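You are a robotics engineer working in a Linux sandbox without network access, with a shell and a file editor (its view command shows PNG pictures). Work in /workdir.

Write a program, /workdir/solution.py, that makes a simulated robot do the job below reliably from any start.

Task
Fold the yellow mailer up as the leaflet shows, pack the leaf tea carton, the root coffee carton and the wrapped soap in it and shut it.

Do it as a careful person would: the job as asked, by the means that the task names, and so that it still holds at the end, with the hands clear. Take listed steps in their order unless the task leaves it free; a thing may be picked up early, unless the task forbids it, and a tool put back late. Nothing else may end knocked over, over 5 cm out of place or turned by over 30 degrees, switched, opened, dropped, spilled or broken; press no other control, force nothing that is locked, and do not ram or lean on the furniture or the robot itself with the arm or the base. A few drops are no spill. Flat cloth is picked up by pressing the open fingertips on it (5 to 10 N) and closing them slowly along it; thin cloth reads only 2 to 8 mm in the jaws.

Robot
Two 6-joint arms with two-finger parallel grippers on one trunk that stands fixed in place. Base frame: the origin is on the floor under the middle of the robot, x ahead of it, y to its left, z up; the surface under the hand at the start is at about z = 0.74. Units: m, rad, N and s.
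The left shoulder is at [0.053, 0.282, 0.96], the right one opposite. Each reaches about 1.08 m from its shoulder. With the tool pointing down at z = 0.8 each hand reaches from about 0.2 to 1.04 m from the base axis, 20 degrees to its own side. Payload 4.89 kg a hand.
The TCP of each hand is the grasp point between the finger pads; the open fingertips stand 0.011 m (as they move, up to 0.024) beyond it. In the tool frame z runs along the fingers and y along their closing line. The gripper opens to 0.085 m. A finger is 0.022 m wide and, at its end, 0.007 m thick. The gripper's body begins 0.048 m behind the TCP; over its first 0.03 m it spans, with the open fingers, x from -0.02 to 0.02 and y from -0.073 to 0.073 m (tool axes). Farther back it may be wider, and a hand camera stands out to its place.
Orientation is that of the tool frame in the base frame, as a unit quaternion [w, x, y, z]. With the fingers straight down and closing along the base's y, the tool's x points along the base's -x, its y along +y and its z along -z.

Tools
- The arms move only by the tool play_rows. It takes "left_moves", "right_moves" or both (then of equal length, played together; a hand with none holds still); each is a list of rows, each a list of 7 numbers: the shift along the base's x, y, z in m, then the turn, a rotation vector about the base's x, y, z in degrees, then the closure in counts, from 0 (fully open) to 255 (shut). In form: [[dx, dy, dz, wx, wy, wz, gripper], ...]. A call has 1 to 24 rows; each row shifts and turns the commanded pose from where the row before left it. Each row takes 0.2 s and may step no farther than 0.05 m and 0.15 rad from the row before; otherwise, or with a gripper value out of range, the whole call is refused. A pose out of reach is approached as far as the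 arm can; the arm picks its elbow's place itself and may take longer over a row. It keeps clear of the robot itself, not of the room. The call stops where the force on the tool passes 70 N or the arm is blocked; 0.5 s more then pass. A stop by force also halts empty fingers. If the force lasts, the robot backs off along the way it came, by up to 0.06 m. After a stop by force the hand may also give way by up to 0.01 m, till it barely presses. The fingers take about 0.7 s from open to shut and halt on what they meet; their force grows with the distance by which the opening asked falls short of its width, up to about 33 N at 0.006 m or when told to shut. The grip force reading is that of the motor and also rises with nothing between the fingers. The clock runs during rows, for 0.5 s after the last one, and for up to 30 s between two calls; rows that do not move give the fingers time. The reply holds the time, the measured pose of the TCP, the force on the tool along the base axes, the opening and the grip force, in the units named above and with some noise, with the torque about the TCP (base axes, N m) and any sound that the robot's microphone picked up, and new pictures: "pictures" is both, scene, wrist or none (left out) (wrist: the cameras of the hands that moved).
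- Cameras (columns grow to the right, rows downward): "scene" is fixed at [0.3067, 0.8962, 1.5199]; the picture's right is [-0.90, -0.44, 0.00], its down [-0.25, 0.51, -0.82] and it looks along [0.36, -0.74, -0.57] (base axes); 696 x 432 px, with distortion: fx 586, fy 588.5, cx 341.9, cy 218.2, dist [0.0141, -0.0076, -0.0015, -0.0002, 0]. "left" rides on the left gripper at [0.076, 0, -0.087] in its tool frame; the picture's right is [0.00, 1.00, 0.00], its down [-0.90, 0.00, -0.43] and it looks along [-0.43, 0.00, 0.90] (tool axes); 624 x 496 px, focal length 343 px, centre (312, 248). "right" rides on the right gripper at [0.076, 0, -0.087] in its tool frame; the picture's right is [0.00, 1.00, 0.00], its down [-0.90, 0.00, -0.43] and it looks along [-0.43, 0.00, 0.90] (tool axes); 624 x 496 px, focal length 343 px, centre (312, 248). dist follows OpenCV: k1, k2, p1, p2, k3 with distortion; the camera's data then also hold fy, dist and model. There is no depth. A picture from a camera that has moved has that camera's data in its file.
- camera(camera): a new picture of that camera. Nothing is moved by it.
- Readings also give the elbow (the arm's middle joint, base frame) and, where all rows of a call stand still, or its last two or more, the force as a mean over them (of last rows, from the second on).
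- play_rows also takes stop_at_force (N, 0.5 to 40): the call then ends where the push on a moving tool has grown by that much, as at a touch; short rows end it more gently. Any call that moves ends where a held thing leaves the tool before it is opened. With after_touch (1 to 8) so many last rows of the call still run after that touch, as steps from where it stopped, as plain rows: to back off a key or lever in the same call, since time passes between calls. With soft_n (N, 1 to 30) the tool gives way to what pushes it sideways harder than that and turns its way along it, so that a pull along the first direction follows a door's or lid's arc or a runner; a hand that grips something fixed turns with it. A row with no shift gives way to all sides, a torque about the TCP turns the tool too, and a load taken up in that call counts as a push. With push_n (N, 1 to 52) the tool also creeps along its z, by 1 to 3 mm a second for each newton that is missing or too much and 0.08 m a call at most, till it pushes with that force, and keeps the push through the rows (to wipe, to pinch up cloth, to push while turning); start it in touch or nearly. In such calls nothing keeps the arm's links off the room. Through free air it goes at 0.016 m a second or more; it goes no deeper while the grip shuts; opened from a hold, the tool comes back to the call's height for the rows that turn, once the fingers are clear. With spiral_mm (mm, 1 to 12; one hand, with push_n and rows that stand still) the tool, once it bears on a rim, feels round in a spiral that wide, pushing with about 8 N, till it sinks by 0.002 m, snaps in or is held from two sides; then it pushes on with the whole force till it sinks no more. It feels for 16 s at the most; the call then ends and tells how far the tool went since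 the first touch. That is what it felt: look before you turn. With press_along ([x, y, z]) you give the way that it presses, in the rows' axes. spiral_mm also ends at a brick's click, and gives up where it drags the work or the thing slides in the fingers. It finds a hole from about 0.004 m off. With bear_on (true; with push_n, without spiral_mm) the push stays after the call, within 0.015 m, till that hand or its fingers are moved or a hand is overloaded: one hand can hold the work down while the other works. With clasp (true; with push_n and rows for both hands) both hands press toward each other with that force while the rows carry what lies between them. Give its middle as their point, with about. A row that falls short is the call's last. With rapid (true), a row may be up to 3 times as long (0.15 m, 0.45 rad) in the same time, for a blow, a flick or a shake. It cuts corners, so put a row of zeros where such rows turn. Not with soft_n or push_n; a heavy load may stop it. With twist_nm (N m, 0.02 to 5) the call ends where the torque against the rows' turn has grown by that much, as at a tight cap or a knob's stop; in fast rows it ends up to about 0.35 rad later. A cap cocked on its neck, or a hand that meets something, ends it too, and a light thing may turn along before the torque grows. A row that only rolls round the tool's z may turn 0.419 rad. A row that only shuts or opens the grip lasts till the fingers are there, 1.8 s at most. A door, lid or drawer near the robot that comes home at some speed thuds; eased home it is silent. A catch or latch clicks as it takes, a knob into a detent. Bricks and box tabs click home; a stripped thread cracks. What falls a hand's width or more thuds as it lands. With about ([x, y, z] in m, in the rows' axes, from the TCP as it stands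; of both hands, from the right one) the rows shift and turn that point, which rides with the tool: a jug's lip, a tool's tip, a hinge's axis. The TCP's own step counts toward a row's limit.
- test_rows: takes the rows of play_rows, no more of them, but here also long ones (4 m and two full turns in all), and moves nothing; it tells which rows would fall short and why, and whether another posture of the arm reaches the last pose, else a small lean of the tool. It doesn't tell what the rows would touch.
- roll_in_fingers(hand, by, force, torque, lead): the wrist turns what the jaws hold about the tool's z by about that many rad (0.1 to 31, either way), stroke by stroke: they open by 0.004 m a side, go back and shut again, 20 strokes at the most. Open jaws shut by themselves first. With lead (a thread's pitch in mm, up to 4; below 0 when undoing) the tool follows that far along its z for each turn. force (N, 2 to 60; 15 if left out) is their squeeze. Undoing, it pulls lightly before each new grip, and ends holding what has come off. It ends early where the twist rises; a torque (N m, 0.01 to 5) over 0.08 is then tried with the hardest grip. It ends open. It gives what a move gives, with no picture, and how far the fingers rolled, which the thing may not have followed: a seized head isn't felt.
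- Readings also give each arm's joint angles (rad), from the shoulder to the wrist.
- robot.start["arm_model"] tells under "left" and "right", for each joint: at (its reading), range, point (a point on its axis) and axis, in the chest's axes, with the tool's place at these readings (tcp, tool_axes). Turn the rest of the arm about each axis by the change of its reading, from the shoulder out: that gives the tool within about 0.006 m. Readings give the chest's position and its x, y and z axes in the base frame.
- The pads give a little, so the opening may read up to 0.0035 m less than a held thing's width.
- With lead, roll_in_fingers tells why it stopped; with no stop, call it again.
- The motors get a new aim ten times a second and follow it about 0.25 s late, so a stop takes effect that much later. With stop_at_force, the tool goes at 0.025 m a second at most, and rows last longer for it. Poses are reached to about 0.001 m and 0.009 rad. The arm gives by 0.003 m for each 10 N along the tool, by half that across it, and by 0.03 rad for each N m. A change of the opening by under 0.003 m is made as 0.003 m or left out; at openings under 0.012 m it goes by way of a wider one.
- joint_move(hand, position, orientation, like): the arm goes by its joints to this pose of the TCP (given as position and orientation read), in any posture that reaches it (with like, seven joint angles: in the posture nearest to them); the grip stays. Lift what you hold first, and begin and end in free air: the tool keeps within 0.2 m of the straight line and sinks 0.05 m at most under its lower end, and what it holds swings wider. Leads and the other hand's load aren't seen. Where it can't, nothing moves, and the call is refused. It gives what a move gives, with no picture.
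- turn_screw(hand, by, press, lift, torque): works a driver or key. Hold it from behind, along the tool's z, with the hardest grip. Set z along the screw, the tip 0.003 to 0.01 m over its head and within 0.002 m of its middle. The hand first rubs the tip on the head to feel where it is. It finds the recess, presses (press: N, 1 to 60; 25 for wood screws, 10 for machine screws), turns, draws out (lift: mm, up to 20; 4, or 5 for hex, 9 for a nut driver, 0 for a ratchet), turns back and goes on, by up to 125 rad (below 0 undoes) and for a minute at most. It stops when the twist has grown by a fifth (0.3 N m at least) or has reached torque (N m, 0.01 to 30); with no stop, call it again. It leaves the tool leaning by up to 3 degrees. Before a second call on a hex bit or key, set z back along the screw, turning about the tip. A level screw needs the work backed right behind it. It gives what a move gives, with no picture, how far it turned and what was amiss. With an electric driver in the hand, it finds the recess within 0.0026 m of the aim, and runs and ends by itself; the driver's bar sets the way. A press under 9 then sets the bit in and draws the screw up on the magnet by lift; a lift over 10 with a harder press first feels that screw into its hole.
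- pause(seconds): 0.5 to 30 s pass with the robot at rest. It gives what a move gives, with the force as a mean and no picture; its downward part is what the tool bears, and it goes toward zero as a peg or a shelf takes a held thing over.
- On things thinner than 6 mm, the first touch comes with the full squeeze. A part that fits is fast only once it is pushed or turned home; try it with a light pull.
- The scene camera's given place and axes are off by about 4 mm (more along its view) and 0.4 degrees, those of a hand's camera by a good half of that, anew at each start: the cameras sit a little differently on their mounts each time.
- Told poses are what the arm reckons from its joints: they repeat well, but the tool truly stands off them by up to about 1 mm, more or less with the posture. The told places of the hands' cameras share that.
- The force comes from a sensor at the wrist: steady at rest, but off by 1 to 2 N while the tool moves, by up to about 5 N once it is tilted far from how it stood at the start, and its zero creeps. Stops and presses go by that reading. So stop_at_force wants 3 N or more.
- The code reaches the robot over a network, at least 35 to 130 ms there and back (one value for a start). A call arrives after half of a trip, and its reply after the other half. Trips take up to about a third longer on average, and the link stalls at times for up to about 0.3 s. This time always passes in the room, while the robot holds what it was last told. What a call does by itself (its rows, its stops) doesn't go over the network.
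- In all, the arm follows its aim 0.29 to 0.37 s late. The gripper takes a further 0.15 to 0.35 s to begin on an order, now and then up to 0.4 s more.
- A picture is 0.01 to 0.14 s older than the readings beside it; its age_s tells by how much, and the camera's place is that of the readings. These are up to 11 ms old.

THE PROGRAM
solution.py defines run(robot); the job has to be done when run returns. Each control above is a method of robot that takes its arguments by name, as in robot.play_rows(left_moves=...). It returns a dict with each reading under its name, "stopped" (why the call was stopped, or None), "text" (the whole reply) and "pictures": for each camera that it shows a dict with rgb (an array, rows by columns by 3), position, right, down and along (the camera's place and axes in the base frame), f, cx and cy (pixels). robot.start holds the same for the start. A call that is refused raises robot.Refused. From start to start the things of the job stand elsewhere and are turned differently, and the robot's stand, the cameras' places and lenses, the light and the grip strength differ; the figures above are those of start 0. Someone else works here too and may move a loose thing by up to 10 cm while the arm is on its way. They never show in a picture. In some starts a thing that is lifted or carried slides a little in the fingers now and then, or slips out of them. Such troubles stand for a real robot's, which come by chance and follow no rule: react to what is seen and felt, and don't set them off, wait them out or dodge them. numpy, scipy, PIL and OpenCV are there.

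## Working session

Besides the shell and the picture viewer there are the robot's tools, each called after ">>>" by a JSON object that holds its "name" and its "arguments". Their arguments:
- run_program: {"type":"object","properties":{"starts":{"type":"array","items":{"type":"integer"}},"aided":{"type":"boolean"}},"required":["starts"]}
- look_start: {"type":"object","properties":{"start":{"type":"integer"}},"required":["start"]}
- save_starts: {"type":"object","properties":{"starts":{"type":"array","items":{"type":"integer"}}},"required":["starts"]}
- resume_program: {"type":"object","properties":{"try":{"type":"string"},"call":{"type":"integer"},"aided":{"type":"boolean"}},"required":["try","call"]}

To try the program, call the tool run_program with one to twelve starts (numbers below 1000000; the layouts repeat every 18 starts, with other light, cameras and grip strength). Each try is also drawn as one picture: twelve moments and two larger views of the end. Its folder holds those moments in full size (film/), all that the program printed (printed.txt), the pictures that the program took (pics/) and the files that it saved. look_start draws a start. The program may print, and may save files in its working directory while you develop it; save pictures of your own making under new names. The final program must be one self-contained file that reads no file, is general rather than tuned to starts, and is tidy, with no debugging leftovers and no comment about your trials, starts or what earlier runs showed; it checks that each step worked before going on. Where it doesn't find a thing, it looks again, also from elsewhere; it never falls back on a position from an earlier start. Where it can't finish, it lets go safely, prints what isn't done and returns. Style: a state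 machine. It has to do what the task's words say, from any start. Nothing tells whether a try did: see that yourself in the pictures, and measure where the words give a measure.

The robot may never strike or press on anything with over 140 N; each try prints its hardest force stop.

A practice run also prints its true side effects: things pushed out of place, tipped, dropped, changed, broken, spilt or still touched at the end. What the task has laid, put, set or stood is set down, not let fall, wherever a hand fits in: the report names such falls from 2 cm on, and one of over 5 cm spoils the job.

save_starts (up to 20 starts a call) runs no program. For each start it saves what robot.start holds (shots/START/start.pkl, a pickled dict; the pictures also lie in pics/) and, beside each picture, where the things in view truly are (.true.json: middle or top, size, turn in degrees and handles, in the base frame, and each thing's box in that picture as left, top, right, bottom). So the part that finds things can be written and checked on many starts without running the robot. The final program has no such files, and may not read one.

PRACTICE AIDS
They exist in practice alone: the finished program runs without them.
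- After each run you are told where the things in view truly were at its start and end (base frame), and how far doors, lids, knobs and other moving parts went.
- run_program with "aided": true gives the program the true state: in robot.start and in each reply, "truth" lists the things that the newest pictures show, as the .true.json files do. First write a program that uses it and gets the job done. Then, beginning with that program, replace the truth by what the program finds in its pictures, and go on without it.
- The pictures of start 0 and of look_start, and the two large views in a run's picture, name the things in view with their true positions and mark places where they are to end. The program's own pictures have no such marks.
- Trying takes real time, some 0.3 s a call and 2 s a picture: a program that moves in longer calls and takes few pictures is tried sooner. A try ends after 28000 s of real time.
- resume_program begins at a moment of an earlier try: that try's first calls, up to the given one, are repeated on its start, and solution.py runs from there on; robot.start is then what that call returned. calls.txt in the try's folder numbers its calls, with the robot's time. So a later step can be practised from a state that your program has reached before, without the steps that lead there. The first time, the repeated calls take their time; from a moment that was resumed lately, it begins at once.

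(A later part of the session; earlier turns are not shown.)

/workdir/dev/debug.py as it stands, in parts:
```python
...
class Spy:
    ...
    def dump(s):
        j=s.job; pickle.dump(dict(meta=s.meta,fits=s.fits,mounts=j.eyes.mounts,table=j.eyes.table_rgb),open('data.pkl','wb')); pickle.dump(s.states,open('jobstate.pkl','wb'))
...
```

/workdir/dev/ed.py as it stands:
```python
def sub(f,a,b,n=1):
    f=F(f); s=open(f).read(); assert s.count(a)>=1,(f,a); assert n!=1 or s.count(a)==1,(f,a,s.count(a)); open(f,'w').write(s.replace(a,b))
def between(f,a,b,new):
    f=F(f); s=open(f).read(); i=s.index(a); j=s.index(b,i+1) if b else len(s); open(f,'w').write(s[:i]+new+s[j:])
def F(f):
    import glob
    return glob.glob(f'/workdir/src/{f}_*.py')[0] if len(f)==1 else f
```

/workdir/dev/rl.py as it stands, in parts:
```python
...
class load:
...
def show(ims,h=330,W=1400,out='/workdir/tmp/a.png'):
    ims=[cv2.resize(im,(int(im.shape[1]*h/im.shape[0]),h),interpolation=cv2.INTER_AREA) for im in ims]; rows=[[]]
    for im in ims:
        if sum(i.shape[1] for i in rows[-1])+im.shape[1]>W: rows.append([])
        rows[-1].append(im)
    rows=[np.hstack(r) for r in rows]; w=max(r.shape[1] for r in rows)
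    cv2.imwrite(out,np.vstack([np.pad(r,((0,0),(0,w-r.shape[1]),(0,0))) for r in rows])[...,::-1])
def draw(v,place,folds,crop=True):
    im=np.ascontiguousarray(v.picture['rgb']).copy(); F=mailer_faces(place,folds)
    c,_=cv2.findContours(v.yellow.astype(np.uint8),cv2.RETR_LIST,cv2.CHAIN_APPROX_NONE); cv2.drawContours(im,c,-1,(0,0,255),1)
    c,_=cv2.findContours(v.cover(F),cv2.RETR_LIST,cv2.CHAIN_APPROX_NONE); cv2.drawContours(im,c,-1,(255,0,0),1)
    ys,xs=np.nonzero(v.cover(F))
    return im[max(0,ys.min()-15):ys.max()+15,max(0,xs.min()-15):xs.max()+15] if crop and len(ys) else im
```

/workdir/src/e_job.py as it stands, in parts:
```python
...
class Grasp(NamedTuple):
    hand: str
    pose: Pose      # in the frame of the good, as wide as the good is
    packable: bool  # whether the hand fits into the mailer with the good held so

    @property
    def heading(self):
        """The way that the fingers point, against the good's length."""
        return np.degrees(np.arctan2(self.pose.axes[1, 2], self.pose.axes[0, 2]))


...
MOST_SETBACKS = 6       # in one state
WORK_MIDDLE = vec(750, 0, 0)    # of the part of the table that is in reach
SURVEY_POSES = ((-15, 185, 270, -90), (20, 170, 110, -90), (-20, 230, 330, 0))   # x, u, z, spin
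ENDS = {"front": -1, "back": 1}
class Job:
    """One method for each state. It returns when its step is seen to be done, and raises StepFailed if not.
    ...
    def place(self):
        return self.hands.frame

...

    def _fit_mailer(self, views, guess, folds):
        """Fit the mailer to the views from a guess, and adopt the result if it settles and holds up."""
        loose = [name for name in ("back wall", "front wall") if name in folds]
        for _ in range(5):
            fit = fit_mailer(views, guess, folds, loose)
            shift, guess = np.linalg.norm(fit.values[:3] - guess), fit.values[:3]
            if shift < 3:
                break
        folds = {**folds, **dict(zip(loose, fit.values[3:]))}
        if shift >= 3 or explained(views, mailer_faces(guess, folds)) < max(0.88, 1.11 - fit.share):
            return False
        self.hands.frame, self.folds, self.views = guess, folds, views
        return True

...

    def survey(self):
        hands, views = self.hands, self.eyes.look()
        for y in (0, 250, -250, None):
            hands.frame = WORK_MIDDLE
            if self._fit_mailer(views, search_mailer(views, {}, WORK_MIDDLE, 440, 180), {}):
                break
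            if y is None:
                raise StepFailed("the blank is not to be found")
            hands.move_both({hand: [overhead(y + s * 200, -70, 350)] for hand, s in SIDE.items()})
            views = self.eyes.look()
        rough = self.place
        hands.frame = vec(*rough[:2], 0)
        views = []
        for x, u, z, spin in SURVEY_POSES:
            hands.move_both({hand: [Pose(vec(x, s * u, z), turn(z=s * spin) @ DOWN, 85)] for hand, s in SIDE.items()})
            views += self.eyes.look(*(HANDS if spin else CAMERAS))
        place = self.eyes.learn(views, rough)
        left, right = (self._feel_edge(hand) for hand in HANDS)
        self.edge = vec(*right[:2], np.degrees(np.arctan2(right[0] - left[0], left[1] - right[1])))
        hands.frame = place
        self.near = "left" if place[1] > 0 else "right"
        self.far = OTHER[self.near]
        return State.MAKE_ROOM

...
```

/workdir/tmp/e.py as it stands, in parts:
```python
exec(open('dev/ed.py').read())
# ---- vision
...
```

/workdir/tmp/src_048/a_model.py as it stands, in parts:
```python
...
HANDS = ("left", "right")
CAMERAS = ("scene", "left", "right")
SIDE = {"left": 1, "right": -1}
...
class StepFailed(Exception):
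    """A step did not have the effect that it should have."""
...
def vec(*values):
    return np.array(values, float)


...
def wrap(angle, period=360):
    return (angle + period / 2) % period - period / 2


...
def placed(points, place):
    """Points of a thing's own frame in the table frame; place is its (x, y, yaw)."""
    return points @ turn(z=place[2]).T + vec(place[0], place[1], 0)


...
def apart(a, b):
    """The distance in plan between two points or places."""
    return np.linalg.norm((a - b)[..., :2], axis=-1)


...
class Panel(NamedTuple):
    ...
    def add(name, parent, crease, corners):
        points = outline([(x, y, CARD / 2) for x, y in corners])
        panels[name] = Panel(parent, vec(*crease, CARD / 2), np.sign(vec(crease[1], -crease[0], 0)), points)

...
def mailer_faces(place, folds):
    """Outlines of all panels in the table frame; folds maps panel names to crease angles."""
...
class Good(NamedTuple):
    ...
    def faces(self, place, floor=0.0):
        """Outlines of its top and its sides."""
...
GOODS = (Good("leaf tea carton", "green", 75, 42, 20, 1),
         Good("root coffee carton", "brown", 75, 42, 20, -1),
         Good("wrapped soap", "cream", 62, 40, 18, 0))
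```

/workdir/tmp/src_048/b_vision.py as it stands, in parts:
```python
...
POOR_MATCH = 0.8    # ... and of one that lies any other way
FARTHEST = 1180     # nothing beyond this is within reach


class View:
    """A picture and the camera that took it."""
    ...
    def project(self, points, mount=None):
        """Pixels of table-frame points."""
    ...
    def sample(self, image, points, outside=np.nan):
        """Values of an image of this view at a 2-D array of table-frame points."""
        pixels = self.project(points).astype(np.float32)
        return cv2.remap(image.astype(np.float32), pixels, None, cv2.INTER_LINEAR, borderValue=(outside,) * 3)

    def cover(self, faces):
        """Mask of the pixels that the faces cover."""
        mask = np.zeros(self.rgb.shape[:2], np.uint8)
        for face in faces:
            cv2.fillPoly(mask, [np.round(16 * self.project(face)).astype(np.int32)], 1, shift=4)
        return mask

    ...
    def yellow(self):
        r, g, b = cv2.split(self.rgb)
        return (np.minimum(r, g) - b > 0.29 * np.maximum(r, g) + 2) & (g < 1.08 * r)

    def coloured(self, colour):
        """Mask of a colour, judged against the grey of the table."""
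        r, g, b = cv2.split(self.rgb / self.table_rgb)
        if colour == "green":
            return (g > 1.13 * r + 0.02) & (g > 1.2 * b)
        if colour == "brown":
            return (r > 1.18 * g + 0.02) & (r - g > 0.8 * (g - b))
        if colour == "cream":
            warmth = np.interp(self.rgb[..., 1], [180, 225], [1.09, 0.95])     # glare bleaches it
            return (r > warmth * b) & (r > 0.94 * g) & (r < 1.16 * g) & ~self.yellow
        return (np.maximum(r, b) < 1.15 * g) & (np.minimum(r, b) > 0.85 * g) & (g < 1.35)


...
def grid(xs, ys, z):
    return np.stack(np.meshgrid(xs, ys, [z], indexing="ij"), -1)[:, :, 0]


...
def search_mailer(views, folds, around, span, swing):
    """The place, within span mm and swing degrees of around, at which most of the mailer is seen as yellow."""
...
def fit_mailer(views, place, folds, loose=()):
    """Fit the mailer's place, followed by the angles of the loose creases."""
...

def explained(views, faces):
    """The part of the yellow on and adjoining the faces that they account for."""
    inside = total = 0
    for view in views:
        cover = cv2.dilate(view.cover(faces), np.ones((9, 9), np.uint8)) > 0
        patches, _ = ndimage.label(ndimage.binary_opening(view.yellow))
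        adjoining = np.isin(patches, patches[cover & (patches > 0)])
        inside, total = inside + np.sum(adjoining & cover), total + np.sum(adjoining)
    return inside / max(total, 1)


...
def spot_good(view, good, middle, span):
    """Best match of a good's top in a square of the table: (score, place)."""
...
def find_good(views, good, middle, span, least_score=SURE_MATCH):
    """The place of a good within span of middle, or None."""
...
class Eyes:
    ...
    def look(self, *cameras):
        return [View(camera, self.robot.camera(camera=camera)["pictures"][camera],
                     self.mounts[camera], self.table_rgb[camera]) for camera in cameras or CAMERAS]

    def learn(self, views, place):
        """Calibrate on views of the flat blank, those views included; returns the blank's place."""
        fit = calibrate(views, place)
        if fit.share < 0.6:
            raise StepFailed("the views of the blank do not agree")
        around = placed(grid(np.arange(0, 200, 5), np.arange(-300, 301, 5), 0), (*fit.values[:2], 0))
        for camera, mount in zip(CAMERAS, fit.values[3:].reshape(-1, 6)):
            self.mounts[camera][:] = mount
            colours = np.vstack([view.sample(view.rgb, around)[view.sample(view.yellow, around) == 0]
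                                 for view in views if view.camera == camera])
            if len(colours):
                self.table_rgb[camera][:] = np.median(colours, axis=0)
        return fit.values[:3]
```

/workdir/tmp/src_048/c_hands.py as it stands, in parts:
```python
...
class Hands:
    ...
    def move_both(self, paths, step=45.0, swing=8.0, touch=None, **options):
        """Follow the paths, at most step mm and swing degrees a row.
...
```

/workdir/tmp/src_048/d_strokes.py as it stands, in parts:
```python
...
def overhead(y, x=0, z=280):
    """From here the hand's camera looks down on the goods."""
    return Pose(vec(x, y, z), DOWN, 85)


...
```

View /workdir/tmp/a.png

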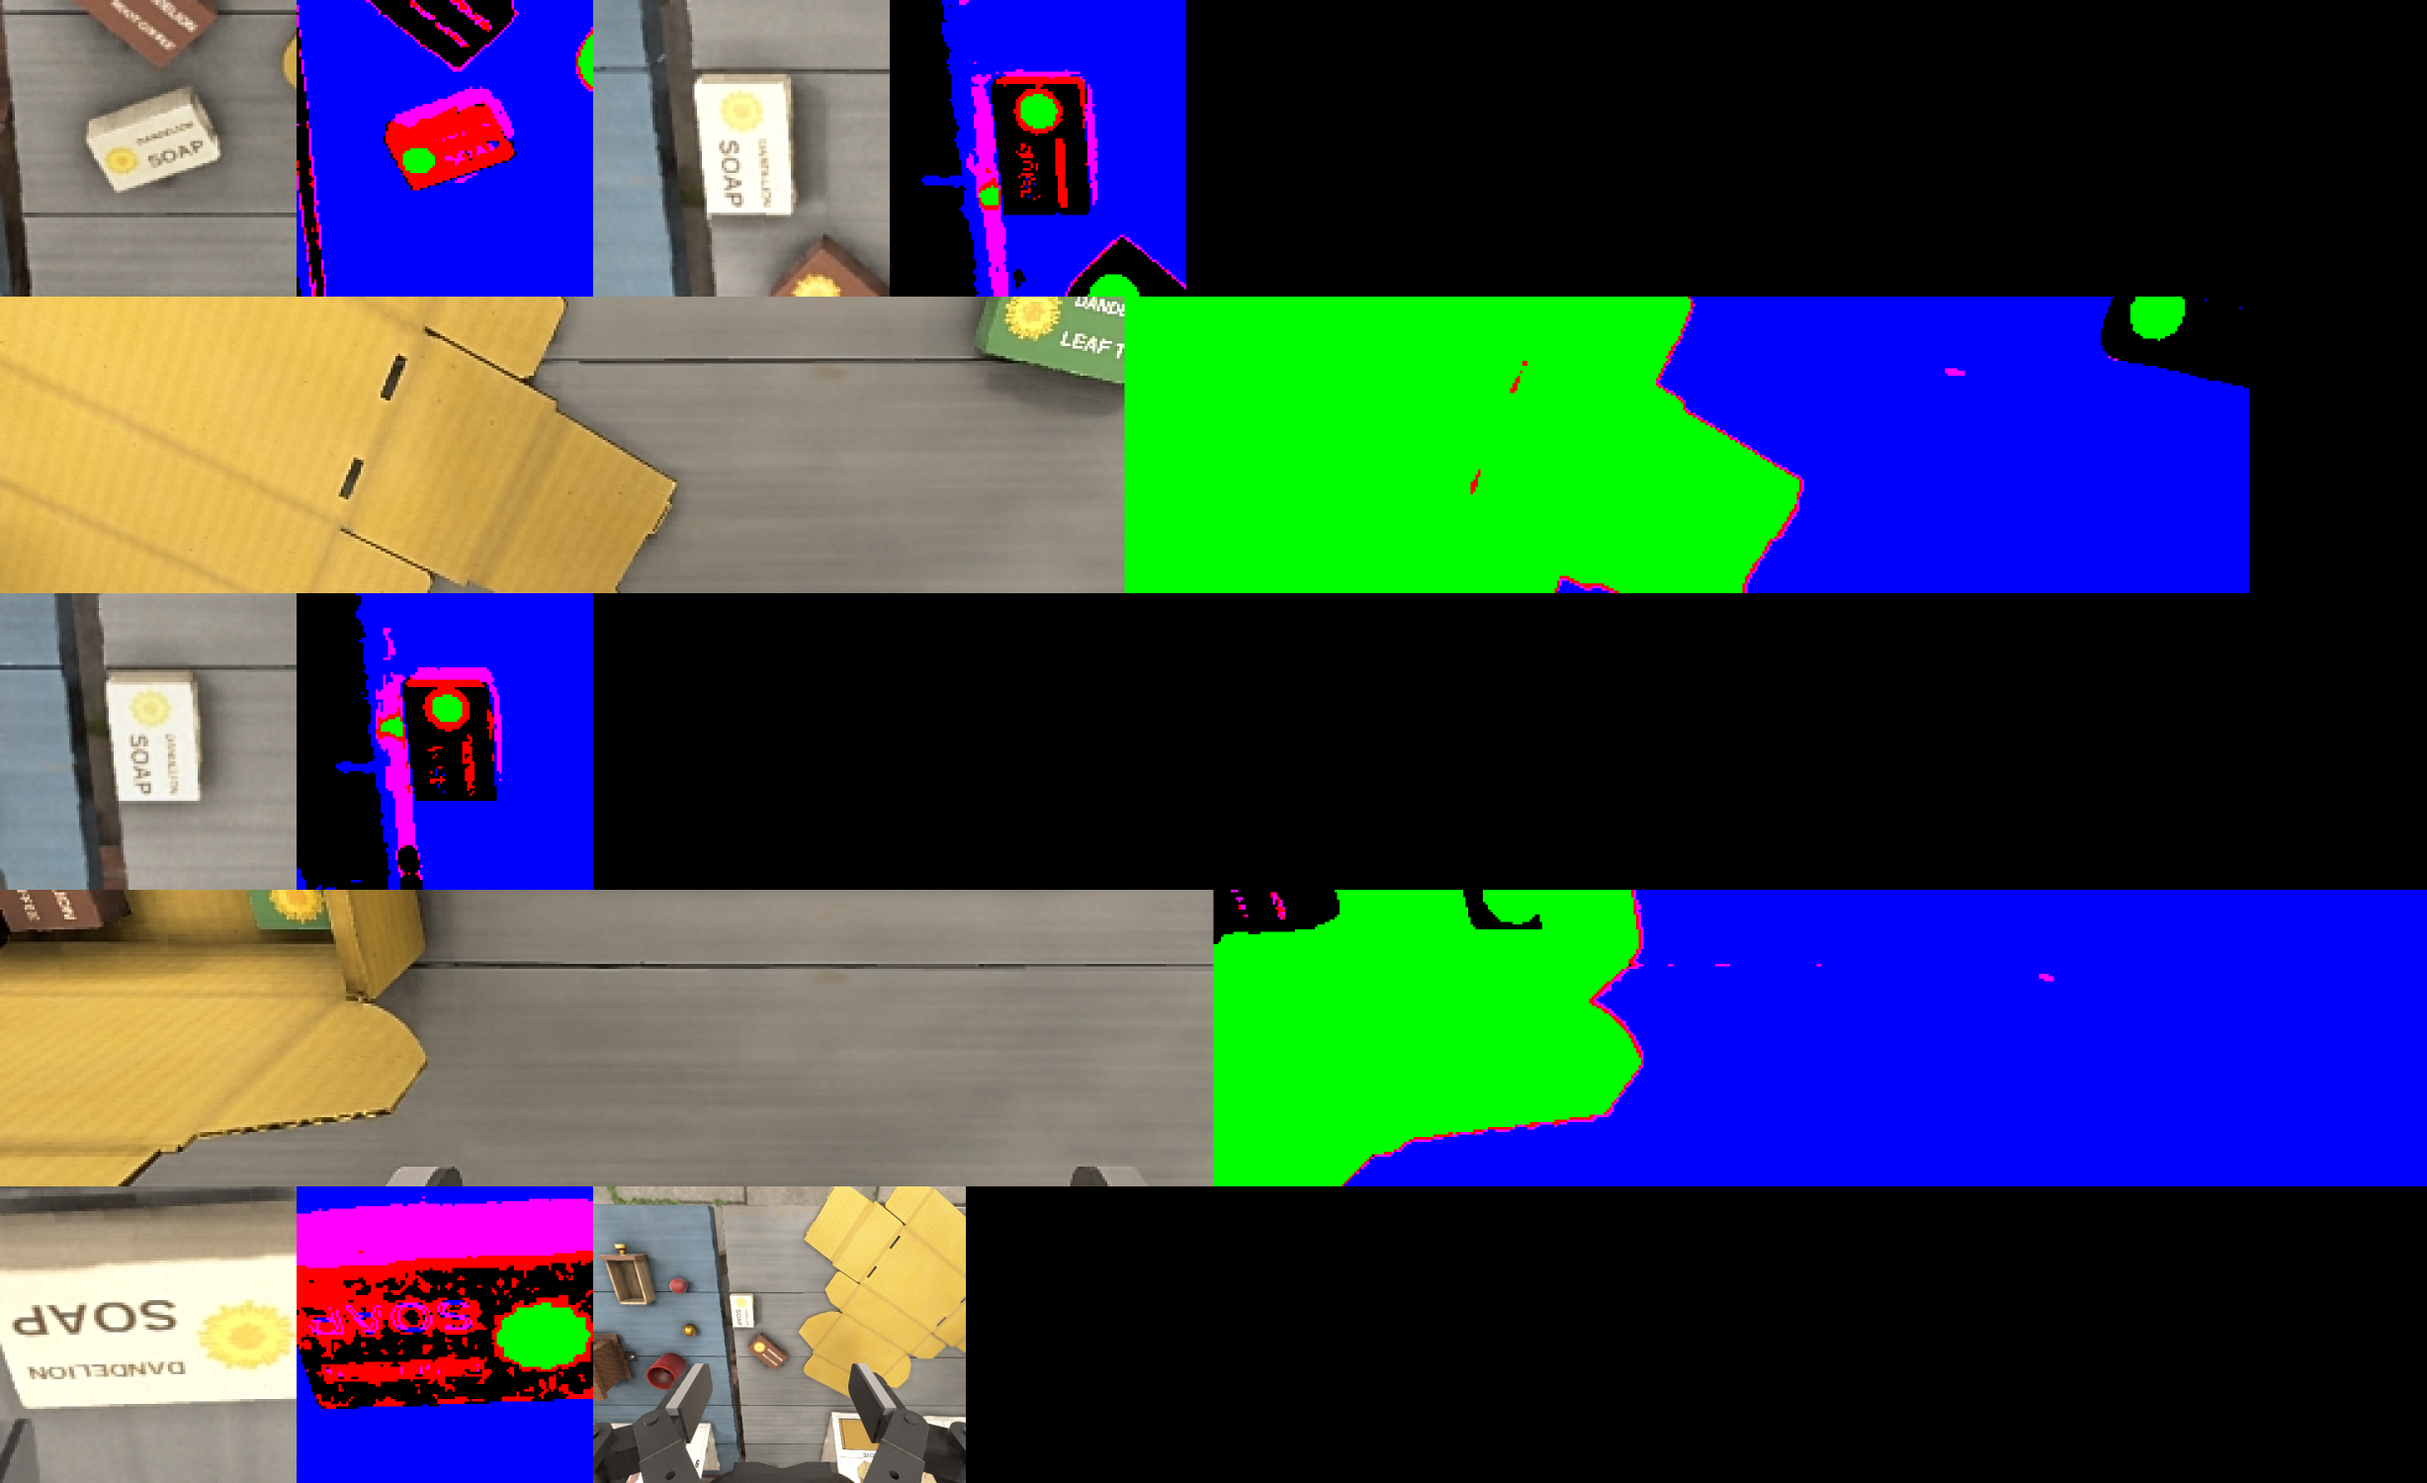

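```bash
cd /workdir && ls dev shots | head -100 | tr '\n' ' '; ls shots/1 shots/1/pics; python3 -c "
import json,glob
for f in sorted(glob.glob('shots/1/pics/*.true.json')): print(f,[t['name'] for t in (lambda d: d if isinstance(d,list) else d.get('things',d))(json.load(open(f))) if 'mailer ' not in t['name']])"
```

```text
dev: base0.py base1.py debug.py ed.py extra.py f.sh fake.py inject.py kin.py layouts.py load.py mont.py moved.py ops1.py ops2.py ops2_full.py reach.py rect.py rl.py sum.sh t_move.py t_move2.py t_move3.py x.py  shots: 0 1 10 11 12 13 14 15 16 17 18 19 2 20 21 22 23 24 25 26 27 28 29 3 30 31 32 33 34 35 4 5 6 7 8 9 shots/1:
pics
start.pkl

shots/1/pics:
000_left.json
000_left.png
000_left.true.json
000_right.json
000_right.png
000_right.true.json
000_scene.json
000_scene.png
000_scene.true.json
shots/1/pics/000_left.true.json ['yellow mailer', 'leaf tea carton', 'root coffee carton', 'wrapped soap', 'crank knob']
shots/1/pics/000_right.true.json ['yellow mailer', 'leaf tea carton', 'root coffee carton', 'wrapped soap', 'crank knob']
shots/1/pics/000_scene.true.json ['yellow mailer', 'leaf tea carton', 'root coffee carton', 'wrapped soap', 'crank knob']
```

>>> {"name": "save_starts", "arguments": {"starts": [1000,1001,1002,1003,1004,1005,1006,1007,1008,1009,1010,1011,1012,1013,1014,1015,1016,1017,1018,1019]}}

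```text
shots/1000: start.pkl, pics/000_scene.true.json, pics/000_right.true.json, pics/000_left.true.json
shots/1001: start.pkl, pics/000_scene.true.json, pics/000_right.true.json, pics/000_left.true.json
shots/1002: start.pkl, pics/000_scene.true.json, pics/000_right.true.json, pics/000_left.true.json
shots/1003: start.pkl, pics/000_scene.true.json, pics/000_right.true.json, pics/000_left.true.json
shots/1004: start.pkl, pics/000_scene.true.json, pics/000_right.true.json, pics/000_left.true.json
shots/1005: start.pkl, pics/000_scene.true.json, pics/000_right.true.json, pics/000_left.true.json
shots/1006: start.pkl, pics/000_scene.true.json, pics/000_right.true.json, pics/000_left.true.json
shots/1007: start.pkl, pics/000_scene.true.json, pics/000_right.true.json, pics/000_left.true.json
shots/1008: start.pkl, pics/000_scene.true.json, pics/000_right.true.json, pics/000_left.true.json
shots/1009: start.pkl, pics/000_scene.true.json, pics/000_right.true.json, pics/000_left.true.json
shots/1010: start.pkl, pics/000_scene.true.json, pics/000_right.true.json, pics/000_left.true.json
shots/1011: start.pkl, pics/000_scene.true.json, pics/000_right.true.json, pics/000_left.true.json
shots/1012: start.pkl, pics/000_scene.true.json, pics/000_right.true.json, pics/000_left.true.json
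shots/1013: start.pkl, pics/000_scene.true.json, pics/000_right.true.json, pics/000_left.true.json
shots/1014: start.pkl, pics/000_scene.true.json, pics/000_right.true.json, pics/000_left.true.json
shots/1015: start.pkl, pics/000_scene.true.json, pics/000_right.true.json, pics/000_left.true.json
shots/1016: start.pkl, pics/000_scene.true.json, pics/000_right.true.json, pics/000_left.true.json
shots/1017: start.pkl, pics/000_scene.true.json, pics/000_right.true.json, pics/000_left.true.json
shots/1018: start.pkl, pics/000_scene.true.json, pics/000_right.true.json, pics/000_left.true.json
shots/1019: start.pkl, pics/000_scene.true.json, pics/000_right.true.json, pics/000_left.true.json
```

>>> {"name": "save_starts", "arguments": {"starts": [1020,1021,1022,1023,1024,1025,1026,1027,1028,1029,1030,1031,1032,1033,1034,1035,1036,1037,1038,1039]}}

```text
shots/1020: start.pkl, pics/000_scene.true.json, pics/000_right.true.json, pics/000_left.true.json
shots/1021: start.pkl, pics/000_scene.true.json, pics/000_right.true.json, pics/000_left.true.json
shots/1022: start.pkl, pics/000_scene.true.json, pics/000_right.true.json, pics/000_left.true.json
shots/1023: start.pkl, pics/000_scene.true.json, pics/000_right.true.json, pics/000_left.true.json
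shots/1024: start.pkl, pics/000_scene.true.json, pics/000_right.true.json, pics/000_left.true.json
shots/1025: start.pkl, pics/000_scene.true.json, pics/000_right.true.json, pics/000_left.true.json
shots/1026: start.pkl, pics/000_scene.true.json, pics/000_right.true.json, pics/000_left.true.json
shots/1027: start.pkl, pics/000_scene.true.json, pics/000_right.true.json, pics/000_left.true.json
shots/1028: start.pkl, pics/000_scene.true.json, pics/000_right.true.json, pics/000_left.true.json
shots/1029: start.pkl, pics/000_scene.true.json, pics/000_right.true.json, pics/000_left.true.json
shots/1030: start.pkl, pics/000_scene.true.json, pics/000_right.true.json, pics/000_left.true.json
shots/1031: start.pkl, pics/000_scene.true.json, pics/000_right.true.json, pics/000_left.true.json
shots/1032: start.pkl, pics/000_scene.true.json, pics/000_right.true.json, pics/000_left.true.json
shots/1033: start.pkl, pics/000_scene.true.json, pics/000_right.true.json, pics/000_left.true.json
shots/1034: start.pkl, pics/000_scene.true.json, pics/000_right.true.json, pics/000_left.true.json
shots/1035: start.pkl, pics/000_scene.true.json, pics/000_right.true.json, pics/000_left.true.json
shots/1036: start.pkl, pics/000_scene.true.json, pics/000_right.true.json, pics/000_left.true.json
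shots/1037: start.pkl, pics/000_scene.true.json, pics/000_right.true.json, pics/000_left.true.json
shots/1038: start.pkl, pics/000_scene.true.json, pics/000_right.true.json, pics/000_left.true.json
shots/1039: start.pkl, pics/000_scene.true.json, pics/000_right.true.json, pics/000_left.true.json
```

>>> {"name": "save_starts", "arguments": {"starts": [1040,1041,1042,1043,1044,1045,1046,1047,1048,1049,1050,1051,1052,1053,1054,1055,1056,1057,1058,1059]}}

```text
shots/1040: start.pkl, pics/000_scene.true.json, pics/000_right.true.json, pics/000_left.true.json
shots/1041: start.pkl, pics/000_scene.true.json, pics/000_right.true.json, pics/000_left.true.json
shots/1042: start.pkl, pics/000_scene.true.json, pics/000_right.true.json, pics/000_left.true.json
shots/1043: start.pkl, pics/000_scene.true.json, pics/000_right.true.json, pics/000_left.true.json
shots/1044: start.pkl, pics/000_scene.true.json, pics/000_right.true.json, pics/000_left.true.json
shots/1045: start.pkl, pics/000_scene.true.json, pics/000_right.true.json, pics/000_left.true.json
shots/1046: start.pkl, pics/000_scene.true.json, pics/000_right.true.json, pics/000_left.true.json
shots/1047: start.pkl, pics/000_scene.true.json, pics/000_right.true.json, pics/000_left.true.json
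shots/1048: start.pkl, pics/000_scene.true.json, pics/000_right.true.json, pics/000_left.true.json
shots/1049: start.pkl, pics/000_scene.true.json, pics/000_right.true.json, pics/000_left.true.json
shots/1050: start.pkl, pics/000_scene.true.json, pics/000_right.true.json, pics/000_left.true.json
shots/1051: start.pkl, pics/000_scene.true.json, pics/000_right.true.json, pics/000_left.true.json
shots/1052: start.pkl, pics/000_scene.true.json, pics/000_right.true.json, pics/000_left.true.json
shots/1053: start.pkl, pics/000_scene.true.json, pics/000_right.true.json, pics/000_left.true.json
shots/1054: start.pkl, pics/000_scene.true.json, pics/000_right.true.json, pics/000_left.true.json
shots/1055: start.pkl, pics/000_scene.true.json, pics/000_right.true.json, pics/000_left.true.json
shots/1056: start.pkl, pics/000_scene.true.json, pics/000_right.true.json, pics/000_left.true.json
shots/1057: start.pkl, pics/000_scene.true.json, pics/000_right.true.json, pics/000_left.true.json
shots/1058: start.pkl, pics/000_scene.true.json, pics/000_right.true.json, pics/000_left.true.json
shots/1059: start.pkl, pics/000_scene.true.json, pics/000_right.true.json, pics/000_left.true.json
```

>>> {"name": "save_starts", "arguments": {"starts": [1060,1061,1062,1063,1064,1065,1066,1067,1068,1069,1070,1071,1072,1073,1074,1075,1076,1077,1078,1079]}}

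```text
shots/1060: start.pkl, pics/000_scene.true.json, pics/000_right.true.json, pics/000_left.true.json
shots/1061: start.pkl, pics/000_scene.true.json, pics/000_right.true.json, pics/000_left.true.json
shots/1062: start.pkl, pics/000_scene.true.json, pics/000_right.true.json, pics/000_left.true.json
shots/1063: start.pkl, pics/000_scene.true.json, pics/000_right.true.json, pics/000_left.true.json
shots/1064: start.pkl, pics/000_scene.true.json, pics/000_right.true.json, pics/000_left.true.json
shots/1065: start.pkl, pics/000_scene.true.json, pics/000_right.true.json, pics/000_left.true.json
shots/1066: start.pkl, pics/000_scene.true.json, pics/000_right.true.json, pics/000_left.true.json
shots/1067: start.pkl, pics/000_scene.true.json, pics/000_right.true.json, pics/000_left.true.json
shots/1068: start.pkl, pics/000_scene.true.json, pics/000_right.true.json, pics/000_left.true.json
shots/1069: start.pkl, pics/000_scene.true.json, pics/000_right.true.json, pics/000_left.true.json
shots/1070: start.pkl, pics/000_scene.true.json, pics/000_right.true.json, pics/000_left.true.json
shots/1071: start.pkl, pics/000_scene.true.json, pics/000_right.true.json, pics/000_left.true.json
shots/1072: start.pkl, pics/000_scene.true.json, pics/000_right.true.json, pics/000_left.true.json
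shots/1073: start.pkl, pics/000_scene.true.json, pics/000_right.true.json, pics/000_left.true.json
shots/1074: start.pkl, pics/000_scene.true.json, pics/000_right.true.json, pics/000_left.true.json
shots/1075: start.pkl, pics/000_scene.true.json, pics/000_right.true.json, pics/000_left.true.json
shots/1076: start.pkl, pics/000_scene.true.json, pics/000_right.true.json, pics/000_left.true.json
shots/1077: start.pkl, pics/000_scene.true.json, pics/000_right.true.json, pics/000_left.true.json
shots/1078: start.pkl, pics/000_scene.true.json, pics/000_right.true.json, pics/000_left.true.json
shots/1079: start.pkl, pics/000_scene.true.json, pics/000_right.true.json, pics/000_left.true.json
```

```bash
cd /workdir && cat > dev/t_shots.py <<'EOF'
# vision on saved starts
exec(open('/workdir/dev/rl.py').read())
from multiprocessing import Pool
def get(n):
    st=pickle.load(open(f'/workdir/shots/{n}/start.pkl','rb')); T={}
    for c in CAMERAS:
        d=json.load(open(f'/workdir/shots/{n}/pics/000_{c}.true.json')); T.update({t['name']:t for t in (d if isinstance(d,list) else d['things'])})
    m=T['yellow mailer']; place=vec(*np.array(m['centre'][:2])*1000,m['yaw']+90)
    V=[View(c,st['pictures'][c],np.zeros(6)) for c in CAMERAS]
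    around=placed(grid(np.arange(0,200,5),np.arange(-300,301,5),0),(*place[:2],0))
    for v in V: v.table_rgb=np.median(v.sample(v.rgb,around)[v.sample(v.yellow,around)==0],axis=0)
    return V,T,place
class H: pass
def one(n):
    cv2.setNumThreads(1); V,T,place=get(n); out=[]
    g=search_mailer(V,{},WORK_MIDDLE,440,180); j=Job.__new__(Job); j.hands=H(); j.hands.frame=g; ok=j._fit_mailer(V,g,{})
    f=fit_mailer(V,place,{}); F=mailer_faces(f.values,{})
    yel=[float(v.yellow[v.cover(F)>0].mean()) for v in V[:1]]
    out.append((n,'mailer',ok,apart(j.place,place),f.share,explained(V,F),yel[0]))
    for good in GOODS:
        t=T[good.name]; t=vec(*np.array(t['centre'][:2])*1000,t['yaw'])
        for v in V[1:]:
            px=v.project(good.faces(t)[0])
            if px.min()<5 or px[:,0].max()>618 or px[:,1].max()>285: continue
            s,p=spot_good(v,good,place,500); q=find_good([v],good,place,500,0)
            out.append((n,good.name,v.camera,s,apart(q,t),wrap(q[2]-t[2],180)))
    return out
if __name__=='__main__':
    with Pool(2) as p: D=sum(p.map(one,sorted(int(d.split('/')[-1]) for d in glob.glob('/workdir/shots/*'))),[])
    fm=lambda d:' '.join(f'{x:.2f}' if isinstance(x,(float,np.floating)) else str(x) for x in d)
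    M=[d for d in D if d[1]=='mailer']; print(len(M),'bad',[fm(d) for d in M if not d[2] or d[3]>12])
    for k in (4,5,6): print([fm(d) for d in sorted(M,key=lambda d:d[k])[:3]])
    for g in GOODS:
        G=[d for d in D if d[1]==g.name]; print(g.name,len(G),[fm(d[:1]+d[2:]) for d in sorted(G,key=lambda d:d[3])[:7]],'worst',[fm(d[:1]+d[2:]) for d in G if d[4]>9 or abs(d[5])>4])
EOF
time python3 dev/t_shots.py
```

```text
116 bad ['10 mailer False 95.46 0.59 1.00 0.94', '14 mailer False 98.73 0.72 1.00 0.79', '17 mailer False 101.87 0.62 1.00 0.38', '20 mailer False 115.11 0.63 1.00 0.92', '33 mailer True 100.50 0.66 1.00 0.74', '1016 mailer False 113.74 0.60 1.00 0.62', '1031 mailer True 70.55 0.64 1.00 0.97', '1032 mailer False 86.95 0.46 1.00 0.93', '1061 mailer True 64.44 0.69 1.00 0.96', '1072 mailer True 64.97 0.84 1.00 0.99', '1077 mailer True 66.22 0.83 1.00 0.98']
['1056 mailer True 2.74 0.41 1.00 0.92', '1046 mailer True 4.76 0.45 1.00 0.70', '1032 mailer False 86.95 0.46 1.00 0.93']
['1054 mailer True 10.52 0.56 0.98 0.99', '1055 mailer True 5.49 0.56 0.99 1.00', '1053 mailer True 4.41 0.62 1.00 0.94']
['17 mailer False 101.87 0.62 1.00 0.38', '1026 mailer True 1.56 0.69 1.00 0.43', '1045 mailer True 1.34 0.52 1.00 0.47']
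leaf tea carton 29 ['8 left 1.45 5.50 0.65', '29 left 1.47 2.81 -0.20', '0 left 1.47 2.00 0.24', '1070 left 1.48 3.93 0.43', '1021 left 1.48 1.53 0.53', '18 left 1.48 2.74 -0.51', '1013 left 1.49 2.19 0.49'] worst []
root coffee carton 46 ['1051 right 1.45 2.39 0.44', '1034 right 1.46 1.88 -0.18', '26 right 1.47 1.84 0.59', '13 right 1.48 1.54 -0.85', '1039 right 1.48 4.94 -0.60', '1057 right 1.48 2.10 -0.03', '1042 right 1.48 6.16 -0.72'] worst []
wrapped soap 4 ['1037 right 1.58 4.58 0.41', '16 right 1.58 2.63 -0.49', '1013 right 1.60 2.24 -0.16', '1060 right 1.62 2.63 -0.14'] worst []
real	5m34.407s
user	8m56.753s
sys	0m59.215s
```

```bash
cd /workdir && cat > tmp/x.py <<'EOF'
__name__='x'
exec(open('/workdir/dev/t_shots.py').read())
ims=[]
for n in (33,1031,1072,1016):
    V,T,place=get(n); g=search_mailer(V,{},WORK_MIDDLE,440,180); j=Job.__new__(Job); j.hands=H(); j.hands.frame=g; ok=j._fit_mailer(V,g,{})
    f=fit_mailer(V,j.place,{}); print(n,place,g,ok,j.place,f.share,explained(V,mailer_faces(j.place,{})))
    if n in (33,1072): ims+=[draw(v,j.place,{},False) for v in V]
show(ims,h=280,W=1200)
EOF
python3 tmp/x.py
```

```text
33 [704.  74.  19.] [735. 155. -90.] True [721.41 172.98 -89.22] 0.2187120291616039 0.9361287295320692
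1031 [760.   2.  18.] [830.  -15.  132.5] True [827.67 -17.94 129.06] 0.18756585879873552 0.9340325497287523
1072 [772. 152.   5.] [835.  120.  117.5] True [829.75 122.23 115.69] 0.19037871033776868 0.9244907060375175
1016 [754.  49.  -7.] [ 850.   110.  -122.5] False [ 850.   110.  -122.5] 0.11057108140947752 0.8924922923089742
```

View /workdir/tmp/a.png

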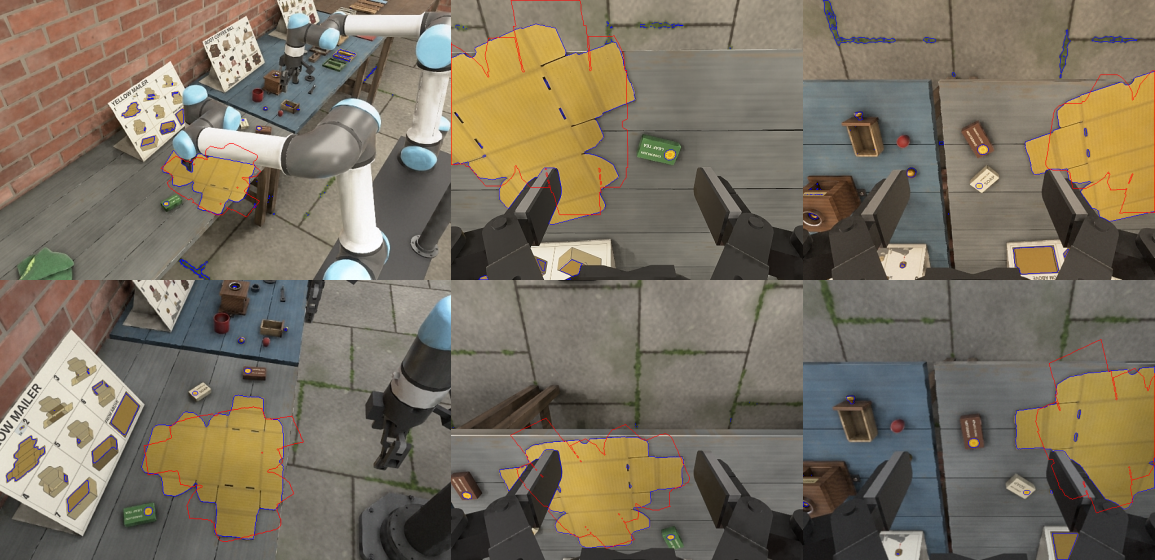

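```bash
cd /workdir && python3 - <<'EOF'
exec(open('dev/ed.py').read())
sub('b','''def explained(views, faces):''','''def find_blank(views):
    """The place of the flat blank, or None. It looks much alike from several sides, so each of them is fitted."""
    guesses = [search_mailer(views, {}, WORK_MIDDLE + vec(0, 0, yaw), 440, 30) for yaw in range(-180, 180, 60)]
    best = max((fit_mailer(views, guess, {}) for guess in guesses), key=lambda fit: fit.share)
    best = fit_mailer(views, best.values, {})
    return best.values if best.share > 0.35 and explained(views, mailer_faces(best.values, {})) > 0.95 else None


def explained(views, faces):''')
sub('b','''FARTHEST = 1180     # nothing beyond this is within reach
''','''FARTHEST = 1180     # nothing beyond this is within reach
WORK_MIDDLE = vec(750, 0, 0)    # of the part of the table that is in reach
''')
sub('e','''WORK_MIDDLE = vec(750, 0, 0)    # of the part of the table that is in reach
''','')
between('e','    def survey(self):','        hands.frame = vec(*rough[:2], 0)','''    def survey(self):
        hands, rough = self.hands, self._find_blank()
''')
sub('e','''    def _fit_mailer(self, views, guess, folds):''','''    def _find_blank(self):
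        """Look for the flat blank from where the hands are, then from high over each part of the table."""
        self.hands.frame = WORK_MIDDLE
        for y in (None, 0, 250, -250):
            if y is not None:
                self.hands.move_both({hand: [overhead(y + s * 200, -70, 350)] for hand, s in SIDE.items()})
            place = find_blank(self.eyes.look())
            if place is not None:
                return place
        raise StepFailed("the blank is not to be found")

    def _fit_mailer(self, views, guess, folds):''')
between('b','''            warmth = np.interp''','''        return (np.maximum(r, b) < 1.15''','''            warmth = np.interp(self.rgb[..., 1], [180, 225], [1.09, 0.95])     # glare bleaches it, at last to white
            white = self.rgb.min(-1) > 195
            return (white | (r > warmth * b) & (r > 0.94 * g) & (r < 1.16 * g)) & ~self.yellow
''')
f='dev/t_shots.py'
sub(f,"g=search_mailer(V,{},WORK_MIDDLE,440,180); j=Job.__new__(Job); j.hands=H(); j.hands.frame=g; ok=j._fit_mailer(V,g,{})","j=Job.__new__(Job); j.hands=H(); g=find_blank(V) if 'm' in sys.argv else place; ok=g is not None; j.hands.frame=g if ok else place")
sub(f,"px[:,1].max()>285: continue","px[:,1].max()>440 or (v.rgb.max(-1)[v.cover(good.faces(t))>0]<70).mean()>0.04 or v.coloured('grey')[v.cover(good.faces(t)[:1])>0].mean()>0.3: continue\n            if 'soap' not in good.name and 'all' not in sys.argv: continue")
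EOF
time python3 dev/t_shots.py m
```

```text
116 bad []
['1056 mailer True 2.74 0.41 1.00 0.92', '1046 mailer True 4.76 0.45 1.00 0.70', '1032 mailer True 4.28 0.46 1.00 0.93']
['1054 mailer True 10.52 0.56 0.98 0.99', '1055 mailer True 5.49 0.56 0.99 1.00', '1053 mailer True 4.41 0.62 1.00 0.94']
['17 mailer True 2.33 0.62 1.00 0.38', '1026 mailer True 1.56 0.69 1.00 0.43', '1045 mailer True 1.34 0.52 1.00 0.47']
leaf tea carton 0 [] worst []
root coffee carton 0 [] worst []
wrapped soap 105 ['1043 right 0.97 241.83 -54.30', '1073 right 1.15 5.57 -0.64', '5 right 1.20 1.89 0.83', '1024 right 1.20 9.73 0.89', '1040 right 1.25 6.31 0.85', '1019 right 1.26 0.89 0.43', '1032 right 1.29 2.97 1.36'] worst ['1024 right 1.20 9.73 0.89', '1043 right 0.97 241.83 -54.30']
real	6m38.464s
user	11m43.904s
sys	1m10.166s
```

```bash
cd /workdir && cat > tmp/x.py <<'EOF'
__name__='x'
exec(open('/workdir/dev/t_shots.py').read())
ims=[]
for n in (1043,1073,5,1024,1040,1019):
    V,T,place=get(n); t=T['wrapped soap']; v=V[2]; p=v.project(vec(*np.array(t['centre'][:2])*1000,18)).astype(int); im=v.picture['rgb']
    sl=np.s_[max(0,p[1]-50):p[1]+50,max(0,p[0]-50):p[0]+50]
    m=np.dstack([v.coloured('cream'),v.yellow,v.coloured('grey')]).astype(np.uint8)*255
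    ims+= [np.hstack([im[sl],m[sl]])]
show(ims,h=160,W=1000)
EOF
python3 tmp/x.py
```

```text
(no output)
```

View /workdir/tmp/a.png

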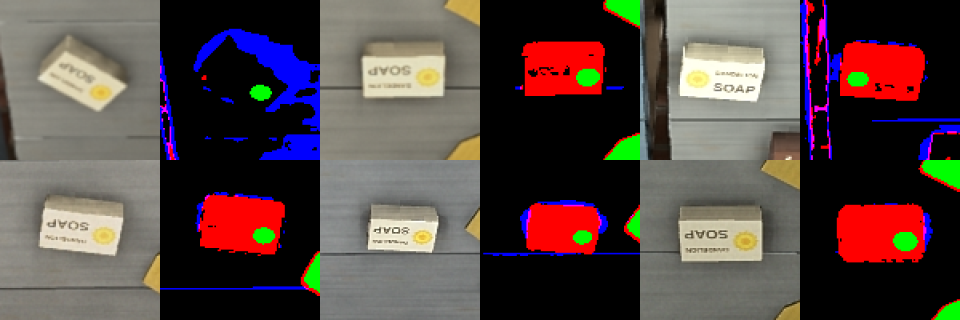

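```bash
cd /workdir && cat > tmp/x.py <<'EOF'
__name__='x'
exec(open('/workdir/dev/t_shots.py').read())
for n in (1043,1073,5,1024): print(n,get(n)[0][2].table_rgb)
for d in sorted(glob.glob('runs/04[78]_*')):
    D=pickle.load(open(d+'/data.pkl','rb')); print(d[-2:],*[D['table'][c].round().astype(int) for c in HANDS],end=' | ')
EOF
python3 tmp/x.py
python3 - <<'EOF'
exec(open('/workdir/dev/ed.py').read())
between('b','            colours = np.vstack([view.sample','            if len(colours):','''            colours = np.vstack([view.sample(view.rgb, around)[view.sample(view.yellow | view.dark, around) == 0]
                                 for view in views if view.camera == camera])
''')
sub('b','''    def coloured(self, colour):''','''    @property
    def dark(self):
        return self.rgb.max(-1) < 75

    def coloured(self, colour):''')
sub('/workdir/dev/t_shots.py','v.sample(v.yellow,around)==0','v.sample(v.yellow|v.dark,around)==0')
EOF
cat > dev/t_goods.py <<'EOF'
exec(open('/workdir/dev/rl.py').read())
from multiprocessing import Pool
def one(name):
    cv2.setNumThreads(1); R=load(name); out=[]; seen=set()
    for f in R.fits:
        if f[0]!='good' or len(f[2])>1 or f[7] is None: continue
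        good=[g for g in GOODS if g.name==f[3]][0]; v=R.view(f[2][0]); t=f[7]; px=v.project(good.faces(t)[0])
        if px.min()<5 or px[:,0].max()>618 or px[:,1].max()>490: continue
        key=(good.name,v.camera,*np.round(px[0]/8))
        if key in seen: continue
        seen.add(key)
        s,p=spot_good(v,good,f[4],f[5]); q=find_good([v],good,p,10,0)
        out.append((name,good.name,f[1].split('/')[-1],f[2][0],float(s),float(apart(q,t)),float(wrap(q[2]-t[2],180)),float(v.dark[v.cover(good.faces(t)[:1])>0].mean())))
    return out
with Pool(2) as p: D=sum(p.map(one,[d[6:8]+'_'+d.split('start')[1] for d in sorted(glob.glob('runs/04[78]_*'))]),[])
pickle.dump(D,open('tmp/goods.pkl','wb'))
fm=lambda d:' '.join(f'{x:.2f}' if isinstance(x,float) else str(x) for x in d)
for g in GOODS:
    G=[d for d in D if d[1]==g.name]; print(g.name,len(G),np.histogram([d[4] for d in G],[0,1,1.2,1.32,1.4,1.5,2])[0])
    for d in G:
        if d[4]>1.32 and (d[5]>4.5 or abs(d[6])>3) or 1.12<d[4]<1.38: print('  ',fm(d[:1]+d[2:]))
EOF
time python3 dev/t_goods.py
```

```text
1043 [102.41  87.85  76.55]
1073 [66.19 62.18 56.54]
5 [89.65 88.41 84.45]
1024 [76.74 73.83 70.8 ]
36 [106 104  90] [105 102  92] | 37 [103 104  95] [112 108  94] | 38 [93 91 89] [85 82 80] | 39 [100 102  98] [109 107 102] | 40 [116 114 104] [121 126 120] | 41 [106 105 100] [123 119 110] | 42 [106 107  99] [90 87 81] | 43 [106 104  95] [109 106  97] | 44 [103 101  97] [105 105  99] | 45 [130 130 119] [143 142 134] | 46 [135 128 115] [120 123 114] | 47 [109 108 102] [111 111 106] | 48 [87 94 90] [100 101 101] | 49 [109 108 100] [129 115 100] | 50 [116 121 116] [123 126 121] | 51 [106 104  94] [129 130 124] | 52 [125 115 105] [119 119 113] | 53 [106 100  91] [105 103  95] | 54 [110 108 104] [136 136 135] | 56 [142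 134 121] [137 129 118] | 58 [107 107 102] [128 124 118] | 59 [112 104  89] [122 117 103] | 60 [116 117 108] [119 120 109] | 61 [112 111 105] [104 106 102] | leaf tea carton 143 [  0   0   0   0  39 104]
   47_41 _find_good 140 1.56 4.53 -0.06 0.10
   47_41 _find_good 141 1.53 5.27 -0.79 0.07
   47_41 _find_good 160 1.53 4.94 -0.01 0.08
root coffee carton 135 [ 0  0  0  3 49 83]
   47_38 _still_there 133 1.43 23.41 -0.91 0.56
   47_38 _find_good 134 1.36 1.33 0.50 0.41
   47_41 _find_good 148 1.51 4.52 0.08 0.19
   48_53 _still_there 116 1.37 1.05 0.14 0.07
wrapped soap 108 [ 0  0  3  1 10 94]
   48_51 _still_there 129 1.59 32.41 -0.56 0.03
   48_56 _find_good 16 1.43 4.07 5.89 0.00
   48_56 _find_good 122 1.31 0.45 -0.91 0.00
   48_56 _find_good 125 1.27 0.86 -0.27 0.00
   48_56 _find_good 149 1.27 3.42 0.49 0.00
real	5m28.245s
user	10m34.853s
sys	0m6.856s
```

```bash
cd /workdir && grep -h "GOOD" runs/048_start51/log.txt | grep soap | tail -7 | cut -c1-150; grep -h "GOOD" runs/047_start38/log.txt | grep coffee | tail -8 | cut -c1-150; python3 - <<'EOF'
exec(open('/workdir/dev/rl.py').read())
ims=[]
for n,i,col in (('48_51',129,'cream'),('47_38',133,'brown')):
    v=load(n).view(i); ims+=[v.picture['rgb'],np.dstack([v.coloured(col),v.yellow,v.coloured('grey')]).astype(np.uint8)*255]
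show(ims,h=220,W=1200)
D=pickle.load(open('tmp/goods.pkl','rb'))
EOF
```

```text
48s #31 GOOD _find_good soap [ 827.8 -246.5  136.5] local [  14.4 -342.1  -62.3] score 1.62 z 0.749 err [-1.2  0.5 -1.5]
534s #325 GOOD _find_good soap [ 828.1 -246.5  137. ] local [ 158.8 -308.1  -42.5] score 1.60 z 0.749 err [-0.9  0.5 -1. ]
538s #328 GOOD _still_there soap [ 850.1 -249.3  137.4] local [ 180.8 -310.7  -42. ] score 1.59 z 0.749 err [-31.9   5.7  -0.6]
541s #331 GOOD _find_good soap [ 907.1 -259.4  137.9] local [ 237.9 -320.2  -41.5] score 1.54 z 0.749 err [-0.9 -0.4 -0.1]
545s #334 GOOD _still_there soap [ 908.5 -259.2  137.6] local [ 239.3 -320.   -41.9] score 1.61 z 0.749 err [ 0.5 -0.2 -0.4]
570s #349 GOOD _find_good soap [ 676.7   59.4 -180.4] local [ 4.8 -2.3  0.1] score 1.65 z 0.752 err [ 2.7 -2.6  0.6]
578s #355 GOOD _find_good soap [ 676.6   59.7 -180.6] local [ 4.7 -2.1 -0.1] score 1.66 z 0.752 err [ 2.6 -2.3  0.4]
40s #27 GOOD _find_good coffee [ 909.5 -168.9   46.3] local [ 264.4 -169.6   77.3] score 1.49 z 0.75 err [ 1.5  1.1 -0.7]
526s #333 GOOD _find_good coffee [ 909.8 -168.9   46.6] local [ 187.1 -275.4   47. ] score 1.46 z 0.75 err [ 1.8  1.1 -0.4]
529s #336 GOOD _still_there coffee [ 925.6 -167.8   48.1] local [ 202.9 -274.3   48.4] score 1.43 z 0.75 err [-23.4   0.2  -0.9]
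533s #339 GOOD _find_good coffee [ 996.1 -165.7   49.5] local [ 273.4 -271.7   49.8] score 1.36 z 0.75 err [0.1 1.3 0.5]
537s #342 GOOD _still_there coffee [ 996.  -165.4   49.2] local [ 273.3 -271.4   49.5] score 1.47 z 0.75 err [0.  1.6 0.2]
559s #356 GOOD _find_good coffee [730.   78.1  -0.5] local [  6.9 -29.4  -0.4] score 1.51 z 0.753 err [ 2.   1.1 -0.5]
569s #361 GOOD _find_good coffee [731.6  50.    5.6] local [  8.5 -57.5   5.7] score 1.46 z 0.753 err [2.6 0.  1.6]
604s #385 GOOD _find_good coffee [731.6  47.4   6.8] local [  8.7 -59.1   6.9] score 1.46 z 0.753 err [ 2.6 -0.6  1.8]
```

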